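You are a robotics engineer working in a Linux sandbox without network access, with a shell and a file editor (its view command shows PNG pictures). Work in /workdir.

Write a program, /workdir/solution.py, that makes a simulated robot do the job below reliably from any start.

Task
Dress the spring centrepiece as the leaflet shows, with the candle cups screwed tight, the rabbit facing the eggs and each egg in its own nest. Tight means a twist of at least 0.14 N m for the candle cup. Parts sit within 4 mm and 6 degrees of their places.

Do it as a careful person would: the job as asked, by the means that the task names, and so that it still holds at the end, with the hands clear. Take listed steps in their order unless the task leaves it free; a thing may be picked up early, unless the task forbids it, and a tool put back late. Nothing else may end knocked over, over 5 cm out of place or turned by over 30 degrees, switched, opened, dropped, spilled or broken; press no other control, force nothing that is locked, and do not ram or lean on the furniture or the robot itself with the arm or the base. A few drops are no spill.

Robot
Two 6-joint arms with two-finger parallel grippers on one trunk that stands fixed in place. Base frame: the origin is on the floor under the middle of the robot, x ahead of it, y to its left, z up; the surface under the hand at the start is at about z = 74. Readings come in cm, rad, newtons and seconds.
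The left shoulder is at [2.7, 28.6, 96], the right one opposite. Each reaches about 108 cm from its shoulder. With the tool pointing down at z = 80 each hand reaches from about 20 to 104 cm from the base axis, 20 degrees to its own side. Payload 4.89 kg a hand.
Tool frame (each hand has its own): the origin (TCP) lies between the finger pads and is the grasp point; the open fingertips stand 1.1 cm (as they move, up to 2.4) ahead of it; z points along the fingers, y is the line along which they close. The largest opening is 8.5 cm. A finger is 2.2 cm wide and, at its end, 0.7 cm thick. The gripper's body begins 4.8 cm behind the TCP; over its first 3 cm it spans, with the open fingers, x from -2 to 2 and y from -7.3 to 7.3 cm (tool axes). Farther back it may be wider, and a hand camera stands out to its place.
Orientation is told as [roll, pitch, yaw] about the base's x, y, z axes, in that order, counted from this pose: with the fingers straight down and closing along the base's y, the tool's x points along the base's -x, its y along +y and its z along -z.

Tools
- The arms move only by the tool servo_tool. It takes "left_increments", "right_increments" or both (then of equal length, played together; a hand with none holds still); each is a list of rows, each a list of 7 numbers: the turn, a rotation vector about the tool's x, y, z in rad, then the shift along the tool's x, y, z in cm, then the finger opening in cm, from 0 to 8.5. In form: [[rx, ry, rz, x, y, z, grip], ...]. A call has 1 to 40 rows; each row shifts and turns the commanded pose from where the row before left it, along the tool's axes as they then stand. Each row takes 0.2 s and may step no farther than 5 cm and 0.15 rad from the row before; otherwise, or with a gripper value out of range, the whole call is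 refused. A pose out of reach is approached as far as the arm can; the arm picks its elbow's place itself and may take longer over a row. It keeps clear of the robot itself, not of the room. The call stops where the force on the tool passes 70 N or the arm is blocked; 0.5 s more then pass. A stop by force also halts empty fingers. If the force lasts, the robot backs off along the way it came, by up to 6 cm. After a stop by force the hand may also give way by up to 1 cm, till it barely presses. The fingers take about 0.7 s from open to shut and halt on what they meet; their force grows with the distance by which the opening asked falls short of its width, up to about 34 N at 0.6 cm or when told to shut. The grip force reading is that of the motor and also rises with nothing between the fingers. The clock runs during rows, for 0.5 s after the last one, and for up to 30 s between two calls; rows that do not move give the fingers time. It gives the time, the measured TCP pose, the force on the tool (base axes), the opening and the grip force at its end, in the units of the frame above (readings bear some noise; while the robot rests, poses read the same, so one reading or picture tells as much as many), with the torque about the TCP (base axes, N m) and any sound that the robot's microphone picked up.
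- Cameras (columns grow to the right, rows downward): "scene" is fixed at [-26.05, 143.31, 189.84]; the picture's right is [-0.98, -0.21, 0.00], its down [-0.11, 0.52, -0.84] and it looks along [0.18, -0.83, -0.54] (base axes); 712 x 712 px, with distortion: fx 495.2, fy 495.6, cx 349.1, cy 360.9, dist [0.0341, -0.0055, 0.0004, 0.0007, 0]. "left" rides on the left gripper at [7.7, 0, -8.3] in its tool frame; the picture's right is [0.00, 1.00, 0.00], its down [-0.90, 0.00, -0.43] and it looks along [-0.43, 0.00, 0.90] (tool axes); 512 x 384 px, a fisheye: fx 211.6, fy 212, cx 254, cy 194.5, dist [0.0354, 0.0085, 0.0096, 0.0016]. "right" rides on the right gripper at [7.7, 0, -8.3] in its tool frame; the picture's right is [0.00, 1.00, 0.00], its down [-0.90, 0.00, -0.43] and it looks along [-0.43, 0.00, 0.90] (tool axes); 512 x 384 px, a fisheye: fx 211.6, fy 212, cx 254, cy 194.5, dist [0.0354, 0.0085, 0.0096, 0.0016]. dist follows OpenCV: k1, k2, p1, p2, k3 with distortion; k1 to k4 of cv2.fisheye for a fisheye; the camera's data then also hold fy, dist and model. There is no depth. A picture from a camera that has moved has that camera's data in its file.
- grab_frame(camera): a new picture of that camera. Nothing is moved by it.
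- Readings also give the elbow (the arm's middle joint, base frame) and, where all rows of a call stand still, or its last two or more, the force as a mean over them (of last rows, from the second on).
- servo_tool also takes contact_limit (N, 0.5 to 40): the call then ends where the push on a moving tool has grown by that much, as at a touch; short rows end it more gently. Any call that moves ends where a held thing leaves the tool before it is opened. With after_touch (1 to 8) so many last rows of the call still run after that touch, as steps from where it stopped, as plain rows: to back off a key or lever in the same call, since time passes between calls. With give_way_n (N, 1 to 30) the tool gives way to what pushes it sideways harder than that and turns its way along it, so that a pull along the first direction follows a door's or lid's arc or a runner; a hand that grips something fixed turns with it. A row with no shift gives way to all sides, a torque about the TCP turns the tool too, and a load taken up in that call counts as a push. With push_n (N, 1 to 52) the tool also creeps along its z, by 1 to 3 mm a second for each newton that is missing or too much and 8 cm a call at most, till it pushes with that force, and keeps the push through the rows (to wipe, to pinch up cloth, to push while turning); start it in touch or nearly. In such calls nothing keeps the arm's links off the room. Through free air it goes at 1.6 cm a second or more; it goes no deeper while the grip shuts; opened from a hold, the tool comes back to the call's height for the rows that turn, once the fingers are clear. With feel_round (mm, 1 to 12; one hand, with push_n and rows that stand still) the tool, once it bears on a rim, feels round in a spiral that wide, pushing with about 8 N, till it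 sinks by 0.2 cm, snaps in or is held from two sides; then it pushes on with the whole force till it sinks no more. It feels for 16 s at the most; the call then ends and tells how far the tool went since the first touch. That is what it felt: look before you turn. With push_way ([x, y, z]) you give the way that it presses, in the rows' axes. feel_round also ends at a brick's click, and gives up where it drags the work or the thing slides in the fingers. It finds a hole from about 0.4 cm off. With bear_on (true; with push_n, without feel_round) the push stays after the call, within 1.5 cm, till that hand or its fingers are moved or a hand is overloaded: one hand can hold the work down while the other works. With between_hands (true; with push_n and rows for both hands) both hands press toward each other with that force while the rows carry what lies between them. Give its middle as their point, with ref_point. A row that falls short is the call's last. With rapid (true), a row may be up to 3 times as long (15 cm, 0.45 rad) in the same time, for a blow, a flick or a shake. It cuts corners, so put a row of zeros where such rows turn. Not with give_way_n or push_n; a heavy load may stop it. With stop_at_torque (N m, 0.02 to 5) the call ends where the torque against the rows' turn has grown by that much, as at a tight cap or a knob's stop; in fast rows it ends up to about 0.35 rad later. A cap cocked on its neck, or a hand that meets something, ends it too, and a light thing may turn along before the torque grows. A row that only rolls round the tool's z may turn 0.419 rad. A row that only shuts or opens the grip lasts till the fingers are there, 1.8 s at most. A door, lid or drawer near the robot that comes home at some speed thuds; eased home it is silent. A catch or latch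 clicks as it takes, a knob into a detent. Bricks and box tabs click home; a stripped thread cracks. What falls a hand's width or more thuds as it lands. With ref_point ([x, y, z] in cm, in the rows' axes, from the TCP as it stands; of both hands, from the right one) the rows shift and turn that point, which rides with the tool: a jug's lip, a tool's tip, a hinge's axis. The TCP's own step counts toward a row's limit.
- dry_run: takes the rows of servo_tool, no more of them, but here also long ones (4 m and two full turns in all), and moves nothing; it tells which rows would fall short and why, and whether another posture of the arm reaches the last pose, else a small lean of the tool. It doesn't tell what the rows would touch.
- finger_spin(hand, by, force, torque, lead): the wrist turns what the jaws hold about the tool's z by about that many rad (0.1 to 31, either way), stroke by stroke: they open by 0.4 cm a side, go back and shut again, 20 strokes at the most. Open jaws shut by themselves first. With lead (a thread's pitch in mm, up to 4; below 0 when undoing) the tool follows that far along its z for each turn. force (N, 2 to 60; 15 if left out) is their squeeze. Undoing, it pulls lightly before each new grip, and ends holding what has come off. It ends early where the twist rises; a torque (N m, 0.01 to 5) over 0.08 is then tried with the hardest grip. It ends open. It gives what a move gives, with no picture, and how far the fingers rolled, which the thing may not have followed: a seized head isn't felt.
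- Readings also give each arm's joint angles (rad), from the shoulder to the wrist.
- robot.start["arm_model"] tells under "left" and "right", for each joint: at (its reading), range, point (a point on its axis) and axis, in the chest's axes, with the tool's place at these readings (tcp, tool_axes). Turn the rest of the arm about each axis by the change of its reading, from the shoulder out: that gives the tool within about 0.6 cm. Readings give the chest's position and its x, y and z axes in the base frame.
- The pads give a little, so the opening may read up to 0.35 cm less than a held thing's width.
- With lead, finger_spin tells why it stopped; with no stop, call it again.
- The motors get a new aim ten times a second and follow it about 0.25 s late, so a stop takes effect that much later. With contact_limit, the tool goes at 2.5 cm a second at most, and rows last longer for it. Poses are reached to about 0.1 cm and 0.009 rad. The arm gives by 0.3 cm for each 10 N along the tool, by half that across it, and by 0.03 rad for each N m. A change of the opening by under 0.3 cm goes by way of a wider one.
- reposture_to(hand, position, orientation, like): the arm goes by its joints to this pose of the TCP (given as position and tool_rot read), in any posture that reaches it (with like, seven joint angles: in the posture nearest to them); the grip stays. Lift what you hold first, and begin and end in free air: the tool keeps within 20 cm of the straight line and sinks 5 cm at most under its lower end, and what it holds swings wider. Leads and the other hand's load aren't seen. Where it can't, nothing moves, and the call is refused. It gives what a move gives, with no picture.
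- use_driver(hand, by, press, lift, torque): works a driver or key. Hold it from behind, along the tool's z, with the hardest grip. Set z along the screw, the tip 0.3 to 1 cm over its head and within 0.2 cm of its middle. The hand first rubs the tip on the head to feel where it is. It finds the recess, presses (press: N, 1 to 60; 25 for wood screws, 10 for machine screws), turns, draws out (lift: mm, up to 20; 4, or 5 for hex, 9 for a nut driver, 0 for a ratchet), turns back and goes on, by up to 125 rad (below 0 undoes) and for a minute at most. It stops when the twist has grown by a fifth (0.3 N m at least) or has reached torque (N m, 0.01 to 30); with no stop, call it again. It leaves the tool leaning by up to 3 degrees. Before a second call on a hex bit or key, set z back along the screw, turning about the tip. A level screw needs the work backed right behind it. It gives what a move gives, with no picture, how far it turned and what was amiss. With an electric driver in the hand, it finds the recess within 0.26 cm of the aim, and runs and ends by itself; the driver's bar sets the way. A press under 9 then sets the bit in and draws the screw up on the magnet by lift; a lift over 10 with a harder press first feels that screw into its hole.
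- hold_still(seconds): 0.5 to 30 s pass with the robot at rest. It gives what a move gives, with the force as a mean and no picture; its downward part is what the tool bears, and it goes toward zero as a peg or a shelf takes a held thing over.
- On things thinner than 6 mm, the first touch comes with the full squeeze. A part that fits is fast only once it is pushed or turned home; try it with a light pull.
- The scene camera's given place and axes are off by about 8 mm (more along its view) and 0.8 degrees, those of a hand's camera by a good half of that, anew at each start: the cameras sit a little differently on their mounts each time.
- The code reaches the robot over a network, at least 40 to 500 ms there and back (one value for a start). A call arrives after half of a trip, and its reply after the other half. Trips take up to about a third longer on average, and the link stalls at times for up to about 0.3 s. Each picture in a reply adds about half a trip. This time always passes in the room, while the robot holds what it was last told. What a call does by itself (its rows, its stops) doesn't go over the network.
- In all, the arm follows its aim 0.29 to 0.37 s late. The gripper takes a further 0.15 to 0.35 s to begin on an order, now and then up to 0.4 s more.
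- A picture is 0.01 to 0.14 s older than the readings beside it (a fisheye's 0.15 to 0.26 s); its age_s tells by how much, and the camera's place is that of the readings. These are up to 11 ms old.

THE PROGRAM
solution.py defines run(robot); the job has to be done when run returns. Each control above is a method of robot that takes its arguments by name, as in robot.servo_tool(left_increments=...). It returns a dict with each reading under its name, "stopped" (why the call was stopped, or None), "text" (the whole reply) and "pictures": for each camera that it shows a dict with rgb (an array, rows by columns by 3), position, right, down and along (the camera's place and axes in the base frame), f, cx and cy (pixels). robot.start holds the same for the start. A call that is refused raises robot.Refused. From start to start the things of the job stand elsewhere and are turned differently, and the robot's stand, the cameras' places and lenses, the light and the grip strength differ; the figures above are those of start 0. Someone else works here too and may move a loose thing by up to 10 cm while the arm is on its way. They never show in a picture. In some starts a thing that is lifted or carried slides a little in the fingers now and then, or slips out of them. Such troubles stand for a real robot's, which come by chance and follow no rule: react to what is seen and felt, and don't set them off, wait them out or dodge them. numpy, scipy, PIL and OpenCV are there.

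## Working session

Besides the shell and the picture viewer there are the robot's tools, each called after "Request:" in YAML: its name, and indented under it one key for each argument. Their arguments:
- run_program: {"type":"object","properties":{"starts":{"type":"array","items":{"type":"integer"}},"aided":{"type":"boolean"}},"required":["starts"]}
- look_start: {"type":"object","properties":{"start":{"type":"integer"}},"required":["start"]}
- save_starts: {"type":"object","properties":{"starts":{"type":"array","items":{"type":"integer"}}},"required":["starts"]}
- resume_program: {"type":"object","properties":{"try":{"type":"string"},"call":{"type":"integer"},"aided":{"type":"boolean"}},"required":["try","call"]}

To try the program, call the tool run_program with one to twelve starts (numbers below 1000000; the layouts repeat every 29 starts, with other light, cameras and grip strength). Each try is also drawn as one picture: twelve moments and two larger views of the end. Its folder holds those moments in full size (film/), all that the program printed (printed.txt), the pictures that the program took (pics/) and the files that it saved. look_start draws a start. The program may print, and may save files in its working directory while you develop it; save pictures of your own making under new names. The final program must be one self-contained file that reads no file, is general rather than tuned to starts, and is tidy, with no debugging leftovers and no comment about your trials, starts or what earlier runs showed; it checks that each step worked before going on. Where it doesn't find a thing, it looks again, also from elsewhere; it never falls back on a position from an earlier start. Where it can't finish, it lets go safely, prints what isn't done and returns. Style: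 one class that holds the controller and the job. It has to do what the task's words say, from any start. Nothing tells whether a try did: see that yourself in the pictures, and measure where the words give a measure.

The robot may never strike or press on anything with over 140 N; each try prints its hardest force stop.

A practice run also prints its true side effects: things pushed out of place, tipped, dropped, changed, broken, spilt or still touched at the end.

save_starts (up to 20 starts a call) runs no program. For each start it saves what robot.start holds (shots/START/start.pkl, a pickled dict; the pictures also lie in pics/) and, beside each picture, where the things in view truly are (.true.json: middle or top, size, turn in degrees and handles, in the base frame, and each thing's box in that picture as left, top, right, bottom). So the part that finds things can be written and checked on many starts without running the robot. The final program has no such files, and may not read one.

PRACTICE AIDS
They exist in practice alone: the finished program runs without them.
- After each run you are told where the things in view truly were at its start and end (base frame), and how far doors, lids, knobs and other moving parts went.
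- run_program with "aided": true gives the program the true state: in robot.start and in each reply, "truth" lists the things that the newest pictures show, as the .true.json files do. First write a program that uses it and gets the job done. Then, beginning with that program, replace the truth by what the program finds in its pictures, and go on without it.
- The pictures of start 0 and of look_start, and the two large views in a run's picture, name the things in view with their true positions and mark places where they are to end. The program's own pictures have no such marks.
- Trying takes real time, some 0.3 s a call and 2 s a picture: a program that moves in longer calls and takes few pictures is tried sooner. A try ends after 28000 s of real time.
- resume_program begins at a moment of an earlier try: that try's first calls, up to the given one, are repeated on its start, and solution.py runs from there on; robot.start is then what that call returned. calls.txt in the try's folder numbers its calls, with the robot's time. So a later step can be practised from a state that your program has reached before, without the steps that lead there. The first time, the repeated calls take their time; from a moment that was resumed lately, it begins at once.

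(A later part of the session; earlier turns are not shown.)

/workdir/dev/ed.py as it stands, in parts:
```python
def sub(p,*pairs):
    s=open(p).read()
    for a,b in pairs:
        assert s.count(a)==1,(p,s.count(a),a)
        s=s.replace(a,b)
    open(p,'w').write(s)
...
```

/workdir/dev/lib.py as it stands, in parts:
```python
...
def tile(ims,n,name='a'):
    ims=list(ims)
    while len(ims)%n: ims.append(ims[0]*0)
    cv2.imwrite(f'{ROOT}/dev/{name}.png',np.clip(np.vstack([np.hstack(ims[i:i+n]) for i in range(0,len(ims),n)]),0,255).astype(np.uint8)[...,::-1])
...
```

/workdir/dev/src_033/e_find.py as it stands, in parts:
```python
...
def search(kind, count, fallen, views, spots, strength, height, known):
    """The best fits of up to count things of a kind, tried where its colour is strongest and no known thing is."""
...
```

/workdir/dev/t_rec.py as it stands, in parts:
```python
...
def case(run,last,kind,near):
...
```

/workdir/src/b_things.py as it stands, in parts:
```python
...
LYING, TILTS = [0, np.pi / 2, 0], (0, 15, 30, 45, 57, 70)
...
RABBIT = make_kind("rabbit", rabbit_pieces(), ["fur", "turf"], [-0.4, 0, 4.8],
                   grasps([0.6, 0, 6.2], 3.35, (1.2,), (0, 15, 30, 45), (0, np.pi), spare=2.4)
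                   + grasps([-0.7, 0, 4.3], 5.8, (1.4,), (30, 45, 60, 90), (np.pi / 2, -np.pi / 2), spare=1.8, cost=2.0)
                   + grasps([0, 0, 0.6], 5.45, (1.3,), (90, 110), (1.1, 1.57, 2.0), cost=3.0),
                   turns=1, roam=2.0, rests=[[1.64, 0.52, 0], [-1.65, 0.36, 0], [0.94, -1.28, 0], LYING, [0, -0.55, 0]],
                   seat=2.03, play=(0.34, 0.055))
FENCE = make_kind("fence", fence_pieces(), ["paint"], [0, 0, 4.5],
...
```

View /workdir/dev/a.png

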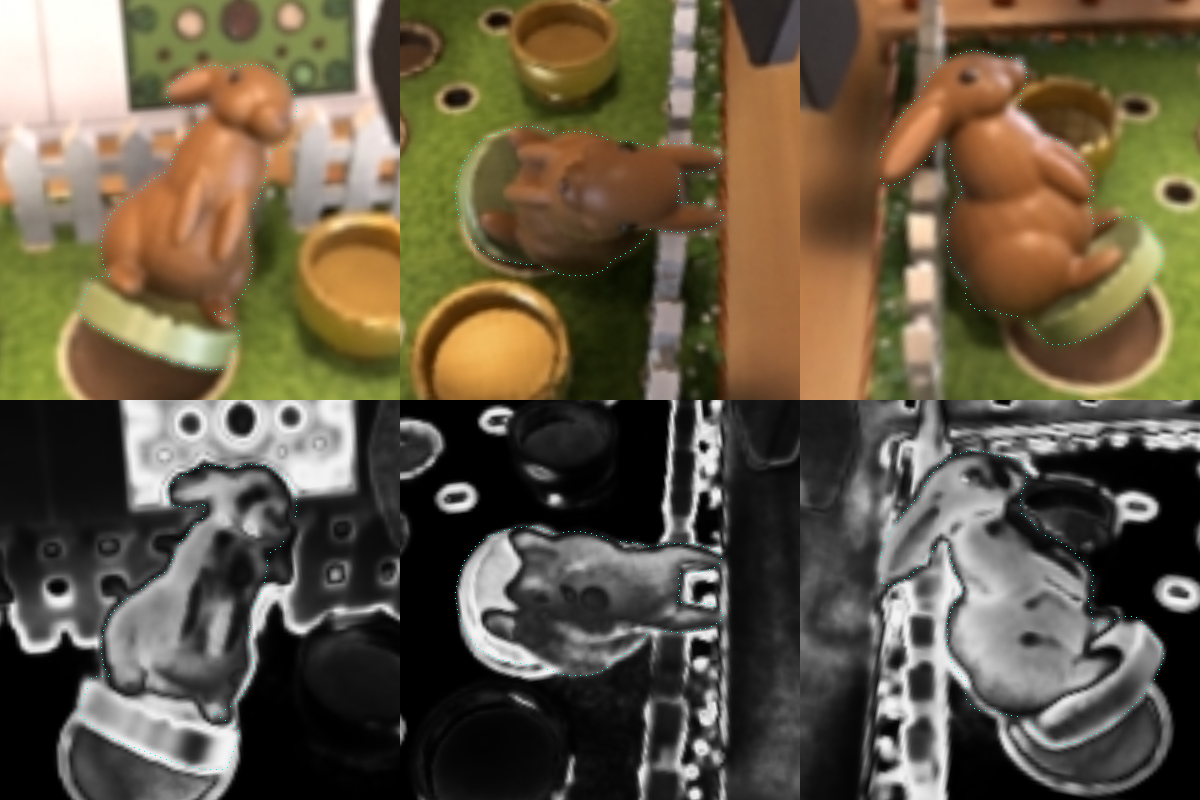

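```bash
cd /workdir && python - <<'E'
exec(open('dev/ed.py').read())
sub('src/b_things.py',
("""turns=1, roam=2.0, rests=[[1.64, 0.52, 0], [-1.65, 0.36, 0], [0.94, -1.28, 0], LYING, [0, -0.55, 0]],
                   seat=2.03, play=(0.34, 0.055))""","""rests=[[1.64, 0.52, 0], [-1.65, 0.36, 0], [0.94, -1.28, 0], LYING, [0.2, -0.55, 0], [-0.35, -0.6, 0]],
                   turns=1, roam=2.0, seat=2.03, play=(0.34, 0.055))"""))
E
cat > dev/t_x.py <<'E'
__name__='x'
exec(open('/workdir/dev/t_rec.py').read())
import re
for d in sorted(glob.glob('runs/035_start*'))[int(sys.argv[1])::2]:
    L=open(d+'/log.txt').read().split('\n')
    for i,l in enumerate(L):
        if 'rabbit slipped' in l:
            l2=[x for x in L[i:] if 'SEARCH rabbit [' in x][0]; print(l2)
            n=int(l2[1:].split()[0]); near=[float(x) for x in re.search(r'rabbit \[(.*?)\]',l2).group(1).split()]
            case(d[5:],n,RABBIT,near)
tile(ims,6,'ab'[int(sys.argv[1])])
E
(python dev/t_x.py 0 > /tmp/a0 2>&1 & python dev/t_x.py 1 > /tmp/a1 2>&1; wait; cat /tmp/a0 /tmp/a1)
```

```text
[188 514] SEARCH rabbit [ 61.86 -12.27  76.98] None
035_start200 rabbit 42.0s (array([68.21,  1.09, 79.36]), np.float64(33.57262658236909))
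  plan right [0.6, 0, 6.2] 3.35  cost 2.1 room 0.9 2.0
[248 684] SEARCH rabbit [40.2   6.01 76.98] (array([38.93,  8.26, 76.35]), 98)
035_start200 rabbit 2.2s (array([38.93,  8.26, 76.35]), np.float64(98.12137954771389))
  plan left [-0.7, 0, 4.3] 5.8 relay cost 10.2 room 2.0 2.0
[220 600] SEARCH rabbit [ 80.16 -10.9   76.96] None
035_start203 rabbit 34.5s None
[206 555] SEARCH rabbit [63.18 -6.99 77.  ] (array([56.3 , 12.39, 79.06]), 101)
035_start205 rabbit 3.6s (array([56.3 , 12.39, 79.06]), np.float64(101.23041564687499))
  plan left [-0.7, 0, 4.3] 5.8 relay cost 10.5 room 1.4 2.0
[216 594] SEARCH rabbit [ 78.92 -13.6   76.98] None
035_start208 rabbit 49.8s (array([ 81.29, -15.83,  81.09]), np.float64(46.75565890428734))
  plan right [0.6, 0, 6.2] 3.35  cost 3.1 room 0.6 2.0
[173 503] SEARCH rabbit [74.05  2.55 77.03] None
035_start214 rabbit 44.5s None
[210 593] SEARCH rabbit [57.04 17.33 77.01] (array([55.  , 25.09, 78.81]), 0)
035_start206 rabbit 3.2s (array([55.  , 25.09, 78.81]), np.float64(0.0037738507508621845))
  plan left [0.6, 0, 6.2] 3.35  cost 1.6 room 2.0 2.0
[224 594] SEARCH rabbit [76.35 -1.61 76.97] None
035_start213 rabbit 40.3s None
[236 653] SEARCH rabbit [71.78 -8.26 76.99] None
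035_start218 rabbit 32.6s (array([73.94, -8.  , 81.42]), np.float64(35.99172526317971))
  plan right [0.6, 0, 6.2] 3.35  cost 1.6 room 1.5 2.0
```

```bash
cd /workdir && for s in 200 203 213; do grep "rabbit" runs/035_start$s/log.txt | grep "DROP\|SEARCH\|PLAN" | cut -c1-150; echo; done; python -c "
import cv2,numpy as np
cv2.imwrite('dev/a.png',np.vstack([cv2.imread('dev/a.png'),cv2.imread('dev/b.png')]))"
```

```text
[169 474] PLAN rabbit [43.18 26.15 73.98] lean 0 left  [2.18 0.   2.03] cost 1.3 tilt 0 0 room 2.0 2.0 cpu 19
[177 495] DROP rabbit [59.89 -8.57 85.11] rel bed [ 0.63  3.49 11.13]
[188 514] SEARCH rabbit [ 61.86 -12.27  76.98] None
[212 581] SEARCH rabbit None (array([ 55.  , -16.78,  79.21]), 98)
[212 581] PLAN rabbit [ 56.39 -12.2   79.8 ] lean 98 right RELAY [-24.18  17.69   2.85] cost 19.2 tilt 11 14 room 2.0 1.9 cpu 94
[230 645] PLAN rabbit [35.56  6.42 76.93] lean 98 left RELAY [-19.92  17.47   0.  ] cost 10.8 tilt 53 45 room 1.9 2.0 cpu 97
[248 684] SEARCH rabbit [40.2   6.01 76.98] (array([38.93,  8.26, 76.35]), 98)
[248 684] PLAN rabbit [34.16  8.09 76.98] lean 98 right RELAY [-18.72  27.51   0.  ] cost 11.0 tilt 54 45 room 2.0 1.0 cpu 100
[271 730] PLAN rabbit [41.33 16.25 73.98] lean 0 right  [2.18 0.   2.03] cost 1.3 tilt 0 0 room 2.0 2.0 cpu 105

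[200 554] PLAN rabbit [67.53 38.02 73.96] lean 0 left  [2.18 0.   2.03] cost 1.5 tilt 15 15 room 2.0 2.0 cpu 34
[208 576] DROP rabbit [69.11 31.63 85.1 ] rel bed [-4.61 43.32 11.14]
[220 600] SEARCH rabbit [ 80.16 -10.9   76.96] None
[244 667] SEARCH rabbit None (array([63.06, 24.89, 76.11]), 101)
[244 667] PLAN rabbit [64.88 29.28 76.91] lean 101 left RELAY [ 5.44 43.95  2.86] cost 20.3 tilt 10 13 room 1.1 2.0 cpu 86
[261 717] PLAN rabbit [79.1  32.94 76.97] lean 101 left RELAY [ 4.88 46.91  0.  ] cost 13.2 tilt 45 60 room 1.5 2.0 cpu 88
[280 753] PLAN rabbit [78.53 36.15 73.96] lean 0 left  [2.18 0.   2.03] cost 2.7 tilt 30 30 room 2.0 2.0 cpu 89

[205 550] PLAN rabbit [84.54 49.3  73.97] lean 0 left  [2.18 0.   2.03] cost 1.5 tilt 15 15 room 2.0 2.0 cpu 28
[213 574] DROP rabbit [79.61 19.67 86.8 ] rel bed [ 6.81 20.94 12.83]
[224 594] SEARCH rabbit [76.35 -1.61 76.97] None
[248 662] SEARCH rabbit None (array([75.69, 29.37, 78.76]), 103)
[248 662] PLAN rabbit [77.43 24.98 79.71] lean 103 left RELAY [-16.48   5.32   3.6 ] cost 16.3 tilt 20 54 room 2.0 0.8 cpu 87
[265 714] PLAN rabbit [57.5   3.16 77.09] lean 87 right  [2.18 0.   2.03] cost 4.0 tilt 50 45 room 2.0 2.0 cpu 89
[279 745] SEARCH rabbit [56.64 -1.58 76.97] (array([59.37, -3.26, 76.2 ]), 102)
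[279 745] PLAN rabbit [59.7   1.47 77.06] lean 102 right RELAY [-12.91   1.08   2.86] cost 24.9 tilt 12 13 room 0.2 2.0 cpu 105
[297 798] PLAN rabbit [60.97 -1.37 77.04] lean 103 right RELAY [-18.53  -1.98   0.  ] cost 10.7 tilt 45 60 room 1.7 2.0 cpu 107
[315 834] PLAN rabbit [55.61 -4.55 73.97] lean 0 right  [2.18 0.   2.03] cost 1.0 tilt 0 0 room 2.0 2.0 cpu 109
[351 899] PLAN rabbit [76.15 -1.51 76.1 ] lean 0 right  [2.18 0.   2.03] cost 1.1 tilt 0 0 room 2.0 2.0 cpu 117
```

View /workdir/dev/a.png

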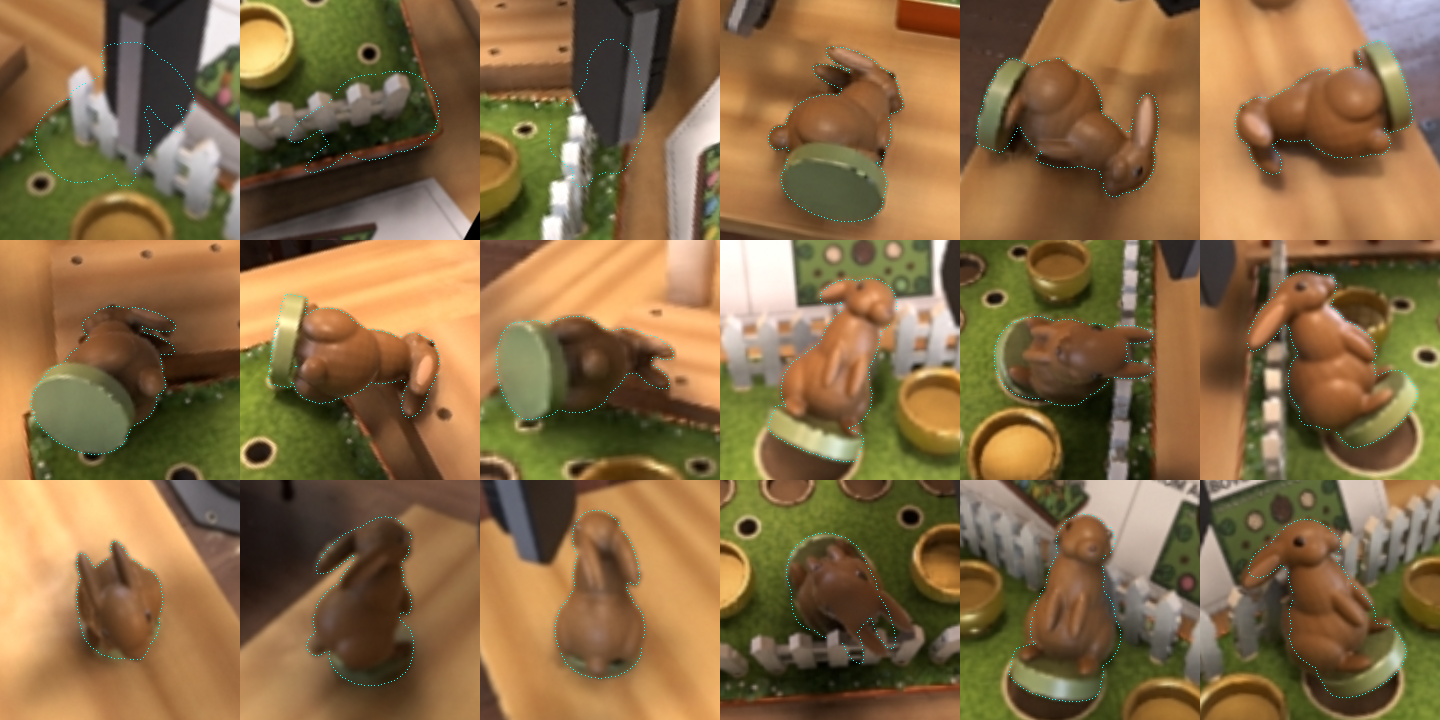

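```bash
cd /workdir && cat src/e_find.py && cat dev/t_rec.py dev/t_x.py
```

```text
# ---------------------------------------------------------------- finding things

def evidence(views, spots, blur=0.7):
    """A function that tells, for each spot, how well the pictures agree that a material is there."""
    pixels = [project(view, spots).astype(np.float32) for view in views]
    weights = [(sample(view.free, p) * (40 / np.linalg.norm(spots - view.pose[:3, 3], axis=-1)) ** 3).astype(np.float32)
               for view, p in zip(views, pixels)]
    sigmas = [blur * view.focal[0] / (view.pose[2, 3] - spots[..., 2].mean()) for view in views]
    return lambda picture: sum(w * sample(cv2.GaussianBlur(picture(view).astype(np.float32), (0, 0), sigma), p)
                               for view, p, w, sigma in zip(views, pixels, weights, sigmas)) / (sum(weights) + 0.1)


def find_table(views, height):
    """The lowest and the highest corner of the wooden table top."""
    spots = grid(np.arange(10, 135, 0.5), np.arange(-100, 100, 0.5), [height])[:, :, 0]
    wood = evidence(views, spots, 0.3)(lambda view: nearness(view, "wood")) > 0.15
    _, labels, stats, _ = cv2.connectedComponentsWithStats(
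        cv2.morphologyEx(wood.astype(np.uint8), cv2.MORPH_OPEN, np.ones((5, 5))))
    patch = spots[np.isin(labels, 1 + np.flatnonzero(stats[1:, cv2.CC_STAT_AREA] > 600))]
    return (patch.min(0), patch.max(0)) if len(patch) else None


def find_leaflet(views, bed):
    """The leaflet's stand, which faces the robot from behind the bed."""
    shifts, fits = block([0], np.arange(-14, 14, 0.8), [0]), []
    for distance in np.arange(11, 30, 1.0):
        _, pose = sweep(LEAFLET, frame(bed[:3, 3] + [distance, 0, 0]), views, shifts, 1.0)
        fits.append(fit(LEAFLET, pose, views, [2, 2, 0.01, 0.001, 0.001, 0.1], reach=2.0))
    return max(fits, key=lambda found: found.merit)


def over_table(view, table, leaflet):
    """Mask of the pixels that show the table top or what is on it, without the leaflet."""
    if "table" not in view.maps:
        corners = block(*np.transpose(table)[:2], table[0][2:])[[0, 1, 3, 2, 0]]
        border = np.vstack([np.linspace(a, b, 40) for a, b in zip(corners, corners[1:])])
        mask = cv2.fillPoly(np.zeros_like(view.free), [np.round(project(view, border)).astype(np.int32)], 1)
        slices = [np.clip(piece, [-99, y, 0], [99, y + 4, 99]) for piece in LEAFLET.pieces for y in np.arange(-21, 21, 4)]
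        view.maps["table"] = mask * view.free * ~silhouette(view, [carried(leaflet, piece) for piece in slices], 2)
    return view.maps["table"]


def postures(kind, fallen):
    """The turns in which a thing may be found: standing, or lying in any of its ways."""
    yaws = np.arange(24) * np.pi / 12
    standing = [yawed(yaw) for yaw in yaws[:24 // kind.turns]]
    return standing + [yawed(yaw) @ rest for rest in kind.rests for yaw in yaws if fallen]


def spins(kind):
    """Turns about its own axis from which to start fitting a thing that may have twisted."""
    return [0, -0.35, 0.35] if kind.turns == 1 else [0]


def end_for_end(kind, pose):
    return pose @ frame(2 * kind.middle[2] * UP, DOWN)


def floor_for(kind, pose, height):
    """The height below which a thing is hidden, where it stands in a hole."""
    return height + BED_TOP if lean(pose) < 0.15 and (kind.racked or pose[2, 3] > height + 0.6) else -np.inf


def refit(kind, pose, views, height, blockers, reach=0.8):
    """Fit a thing that is at rest, making use of the table or the rack where it stands on one."""
    floor = floor_for(kind, pose, height)
    if lean(pose) < 0.15 and abs(pose[2, 3] - height - kind.racked) < 0.6:
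        pose = frame([*pose[:2, 3], height + kind.racked], yawed(heading(pose)))
        tilting = 0.02 if kind.racked else 0.001
        return fit(kind, pose, views, [2, 2, 0.01, tilting, tilting, 0.5], blockers, floor, reach)
    return fit(kind, pose, views, [2, 2, 0.5, 0.2, 0.2, 0.5], blockers, floor, reach)


def along_bark(core, views):
    """The pose of a boxwood ball with this core in which its stem lies best along a streak of bark."""
    axes = np.vstack([lathe([(np.sin(a), np.cos(a))], int(50 * np.sin(a)) + 1) for a in np.linspace(0, 3.1, 26)])
    stems = core - axes[:, None] * np.arange(2.3, 5.7, 0.4)[:, None]
    total = 0.0
    for view in views:
        beside = 0.8 * unit(np.cross(axes[:, None], stems - view.pose[:3, 3]))
        on, *off = (sample(likeness(view, ["bark"]) * view.free, project(view, stems + s * beside)) for s in (0, 1, -1))
        total += np.sqrt(np.maximum(on / 255 - np.maximum(*off) / 255, 0).sum(1))
    axes = turn(swing(UP, axes[np.argmax(total)]))
    return frame(core - axes @ BALL.core, axes)


def recognise(kind, spot, fallen, views, height, blockers):
    """The best fit of a thing whose core lies near the spot: first roughly, then about the core that was found."""
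    views = best_views(views, spot, 3)
    best = Record(pose=frame(spot - kind.core), score=0.0, shown=0.0, merit=0.0, views=views)
    for roam, offset in ((kind.roam, 0.0), (0.4, 0.13)):
        step = max(0.4, roam / 7)
        across = np.arange(-roam, roam + 0.01, step)
        trials = []
        for axes in yawed(offset) @ postures(kind, fallen):
            pose = frame(spot - axes @ kind.core, axes)
            foot = carried(pose, kind.corners)[:, 2].min() - height
            levels = (0, 0.9, 1.8, 2.7) if fallen else (kind.racked,)
            levels = [level - foot for level in levels if abs(level - foot) < roam + (0.6 if fallen else 2.5)]
            if levels:
                trials.append(sweep(kind, pose, views, block(across, across, levels), max(0.3, 0.6 * step)))
        trials.sort(key=lambda trial: -trial[0])
        for contrast, pose in trials[:3] + [trial for trial in trials[3:] if lean(trial[1]) < 0.15][:1]:
            found = refit(kind, pose, views, height, blockers, 2.5 * step) if contrast > 2 else best
            best = found if found.merit > best.merit else best
        spot = carried(best.pose, kind.core)
        if not 0.3 < best.score < 0.78 or len(trials) == 1:
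            break
    if best.score > 0.3 and lean(best.pose) > 0.8:
        best = max(best, refit(kind, end_for_end(kind, best.pose), views, height, blockers), key=lambda found: found.merit)
    if kind is BALL and 0.2 < best.score < 0.78:
        found = refit(kind, along_bark(carried(best.pose, kind.core), views), views, height, blockers)
        best = found if found.merit > best.merit else best
    if fallen and kind is CUP and best.score < 0.78:
        # Brass hardly stands out from the wood by its colour, so its edges have to tell how a cup lies.
        starts = [(end_for_end(kind, frame([*spot[:2], height + level])), reach)
                  for level in (0, BED_TOP) for reach in (0.8, 1.6)]
        starts += [(frame(spot - axes @ kind.core, axes), 0.8) for axes in postures(kind, True)[1:25:2] if best.score > 0.35]
        found = max((refit(kind, pose, views, height, blockers, reach) for pose, reach in starts), key=lambda found: found.merit)
        best = found if found.score > max(best.score, 0.72 if lean(found.pose) > 2 else 0.62) else best
    return best


def as_blockers(things):
    """Spheres that stand for these things where they may hide something."""
    clouds = [np.c_[carried(thing.pose, thing.kind.cloud), np.full(len(thing.kind.cloud), 0.45)] for thing in things]
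    return np.vstack([NOTHING] + clouds)


def is_filled(point, things):
    """Whether the point lies inside any of these things."""
    return any((ConvexHull(piece).equations @ inv(thing.pose) @ np.append(point, 1)).max() < 0
               for thing in things if gap(thing.pose, frame(point)) < 2 * thing.kind.radius for piece in thing.kind.pieces)


def disentangled(kind, found, other, height, blockers):
    """Where a fit runs through another one, the best fit to what the pictures show beside that one."""
    if cdist(carried(found.pose, kind.cloud), carried(other.pose, kind.cloud)).min() > 0.4:
        return found
    pieces = [carried(other.pose, piece) for piece in kind.pieces]
    views = [Record(**{**vars(view), "free": view.free * ~silhouette(view, pieces, 2)}) for view in found.views]
    starts = [frame(carried(found.pose, kind.core) - axes @ kind.core, axes) for axes in postures(kind, True)]
    fresh = max((refit(kind, pose, views, height, blockers) for pose in starts), key=lambda trial: trial.merit)
    return fresh if fresh.merit > refit(kind, found.pose, views, height, blockers).merit + 10 else found


def search(kind, count, fallen, views, spots, strength, height, known):
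    """The best fits of up to count things of a kind, tried where its colour is strongest and no known thing is."""
    blockers = as_blockers(known)
    taken = cKDTree(np.vstack([blockers[:, :3], -UP] + [carried(thing.pose, thing.kind.core) for thing in known]))
    spots, strength = spots[strength > 0.15], strength[strength > 0.15]
    strength[taken.query(spots, distance_upper_bound=1.6)[0] < 1.5] = 0
    fits = []
    for tries in range(count + 14):
        if not strength.any() or sum(found.score > 0.68 for found in fits) >= count and tries > count:
            break
        spot = spots[strength.argmax()]
        found = recognise(kind, spot, fallen, views, height, blockers)
        strength[np.linalg.norm((spots - spot)[:, :2], axis=1) < 2.5] = 0
        core, cloud = carried(found.pose, kind.core), carried(found.pose, kind.cloud)
        plain = found.score > 0.5 and found.shown > 0.7
        if plain and np.mean(taken.query(cloud)[0] < 0.6) < 0.45 and not is_filled(core, known):
            footprint = cKDTree(cloud[:, :2])
            strength[footprint.query(spots[:, :2], distance_upper_bound=1.6)[0] < 1.5] = 0
            rivals = [other for other in fits if np.linalg.norm(carried(other.pose, kind.core) - core) < 2.5]
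            fits = [other for other in fits if all(other is not rival for rival in rivals)]
            fits.append(max(rivals + [found], key=lambda found: found.merit))
    fits = sorted(fits, key=lambda found: -found.score)[:count]
    for i, j in itertools.permutations(reversed(range(len(fits))), 2):
        fits[i] = disentangled(kind, fits[i], fits[j], height, blockers)
    return fits


def candle_top(kind, pose):
    """Points on the top of a candle, clear of its edge."""
    disc = block(*[np.arange(-1.35, 1.36, 0.15)] * 2, [2 * kind.middle[2]])
    return carried(pose, disc[np.hypot(disc[:, 0], disc[:, 1]) < 1.4])


def mottle(view, points):
    """How far the brightness at these points of a face strays from smooth shading."""
    pixels = project(view, points)
    u, v = (pixels - pixels.mean(0)).T
    light, smooth = sample(view.tones[..., 0], pixels), np.c_[np.ones(len(u)), u, v, u * u, u * v, v * v]
    return np.std(light - smooth @ np.linalg.lstsq(smooth, light, rcond=None)[0])


exec(open('/workdir/dev/fake.py').read())
def case(run,last,kind,near):
    R=Run(run); c=at_record(run,last)
    for pl in c.places:
        for t in c.things:
            if t.kind is pl.kind and t.pose is not None and gap(t.pose,c.bed@pl.pose)<.6: t.place=pl; pl.done=True
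    vs=[R.view(n) for n in [r['n'] for r in R.rec if r['n']<=last][-3:]]
    t=[t for t in c.things if t.kind is kind and t.pose is None][0]
    c.things=[o for o in c.things if o.pose is not None or o is t]
    t0=time.time(); c.find_missing(vs,True,np.array(near)); print(run,kind.name,'%.1fs'%(time.time()-t0),None if t.pose is None else (carried(t.pose,kind.core),np.degrees(lean(t.pose))))
    if t.pose is None: return
    ims.extend(crop(v,kind,t.pose) for v in vs)
    pl=[p for p in c.places if p.kind is kind and not p.done][0]
    for pose in [t.pose]+([end_for_end(kind,t.pose)] if kind.tints==['wax'] else []):
        t.pose=pose
        try:
            p=c.plan(t,pl); print('  plan',p.hand,p.hold.point,p.hold.width,'relay' if p.place is not pl else '','cost %.1f room %.1f %.1f'%(p.cost,p.pick.room,p.put.room))
        except LookupError as e: print(' ',e)
ims=[]
if __name__=='__main__':
    case('035_start214',671,TALL,[73.64,10.31,77]); case('035_start218',566,SHORT,[71.8,-16,77]); case('035_start218',575,SHORT,[85.4,.37,77]); case('035_start218',236,RABBIT,[71.8,-8.3,77]); case('035_start208',216,RABBIT,[78.9,-13.6,77])
    tile(ims,6)
__name__='x'
exec(open('/workdir/dev/t_rec.py').read())
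import re
for d in sorted(glob.glob('runs/035_start*'))[int(sys.argv[1])::2]:
    L=open(d+'/log.txt').read().split('\n')
    for i,l in enumerate(L):
        if 'rabbit slipped' in l:
            l2=[x for x in L[i:] if 'SEARCH rabbit [' in x][0]; print(l2)
            n=int(l2[1:].split()[0]); near=[float(x) for x in re.search(r'rabbit \[(.*?)\]',l2).group(1).split()]
            case(d[5:],n,RABBIT,near)
tile(ims,6,'ab'[int(sys.argv[1])])
```

```bash
cd /workdir && diff -r dev/src_033 src; cat dev/mk.sh
```

```text
diff -r dev/src_033/b_things.py src/b_things.py
90c90,93
<              + grasps([0, 0, 2.5], 4.0, (1.2,), (90, 120, 135), cost=1.0))
---
>              + grasps([0, 0, 2.5], 4.0, (1.2,), (90, 120, 135), cost=1.0)
>              + [hold for z in (1.0, height / 2, height - 1.0) for hold in grasps([0, 0, z], 4.0, (1.6,), (90,), cost=3.0)])
>     if height < 7.5:
>         holds += grasps([0, 0, height / 2], height, (1.8,), (90,), skews=(np.pi / 2,), cost=4.0)
127,128c130,131
<                    turns=1, roam=2.0, rests=[[1.64, 0.52, 0], [-1.65, 0.36, 0], [0.94, -1.28, 0], LYING], seat=2.03,
<                    play=(0.34, 0.055))
---
>                    rests=[[1.64, 0.52, 0], [-1.65, 0.36, 0], [0.94, -1.28, 0], LYING, [0.2, -0.55, 0], [-0.35, -0.6, 0]],
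>                    turns=1, roam=2.0, seat=2.03, play=(0.34, 0.055))
diff -r dev/src_033/s_job.py src/s_job.py
222,226c222,227
<         for region in (spots[~on_bed], spots[on_bed & fallen & (spots[:, 2] > self.height + BED_TOP)]):
<             proof = evidence(views, region) if len(region) else None
<             for kind, _ in STOCK:
<                 missing = [thing for thing in self.things if thing.kind is kind and thing.pose is None]
<                 if missing and proof:
---
>         regions = (spots[~on_bed], spots[on_bed & fallen & (spots[:, 2] > self.height + BED_TOP)])
>         proofs = [(region, evidence(views, region)) for region in regions if len(region)]
>         for kind, _ in STOCK:
>             missing, fits = [thing for thing in self.things if thing.kind is kind and thing.pose is None], []
>             for region, proof in proofs:
>                 if sum(found.score > 0.68 for found in fits) < len(missing):
228,231c229,232
<                     fits = search(kind, len(missing), fallen or kind is BALL, views, region, colour / 255, self.height,
<                                   self.known())
<                     for thing, found in zip(missing, fits):
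<                         thing.pose, thing.views = found.pose, found.views[:2]
---
>                     fits += search(kind, len(missing), fallen or kind is BALL, views, region, colour / 255, self.height,
>                                    self.known())
>             for thing, found in zip(missing, sorted(fits, key=lambda found: -found.score)):
>                 thing.pose, thing.views = found.pose, found.views[:2]
#!/bin/bash
cd /workdir
if [ "$1" = final ]; then cat src/*.py > solution.py; else cat src/*.py dev/hooks.py $1 > solution.py; fi
python -m py_compile solution.py && wc -l solution.py
```

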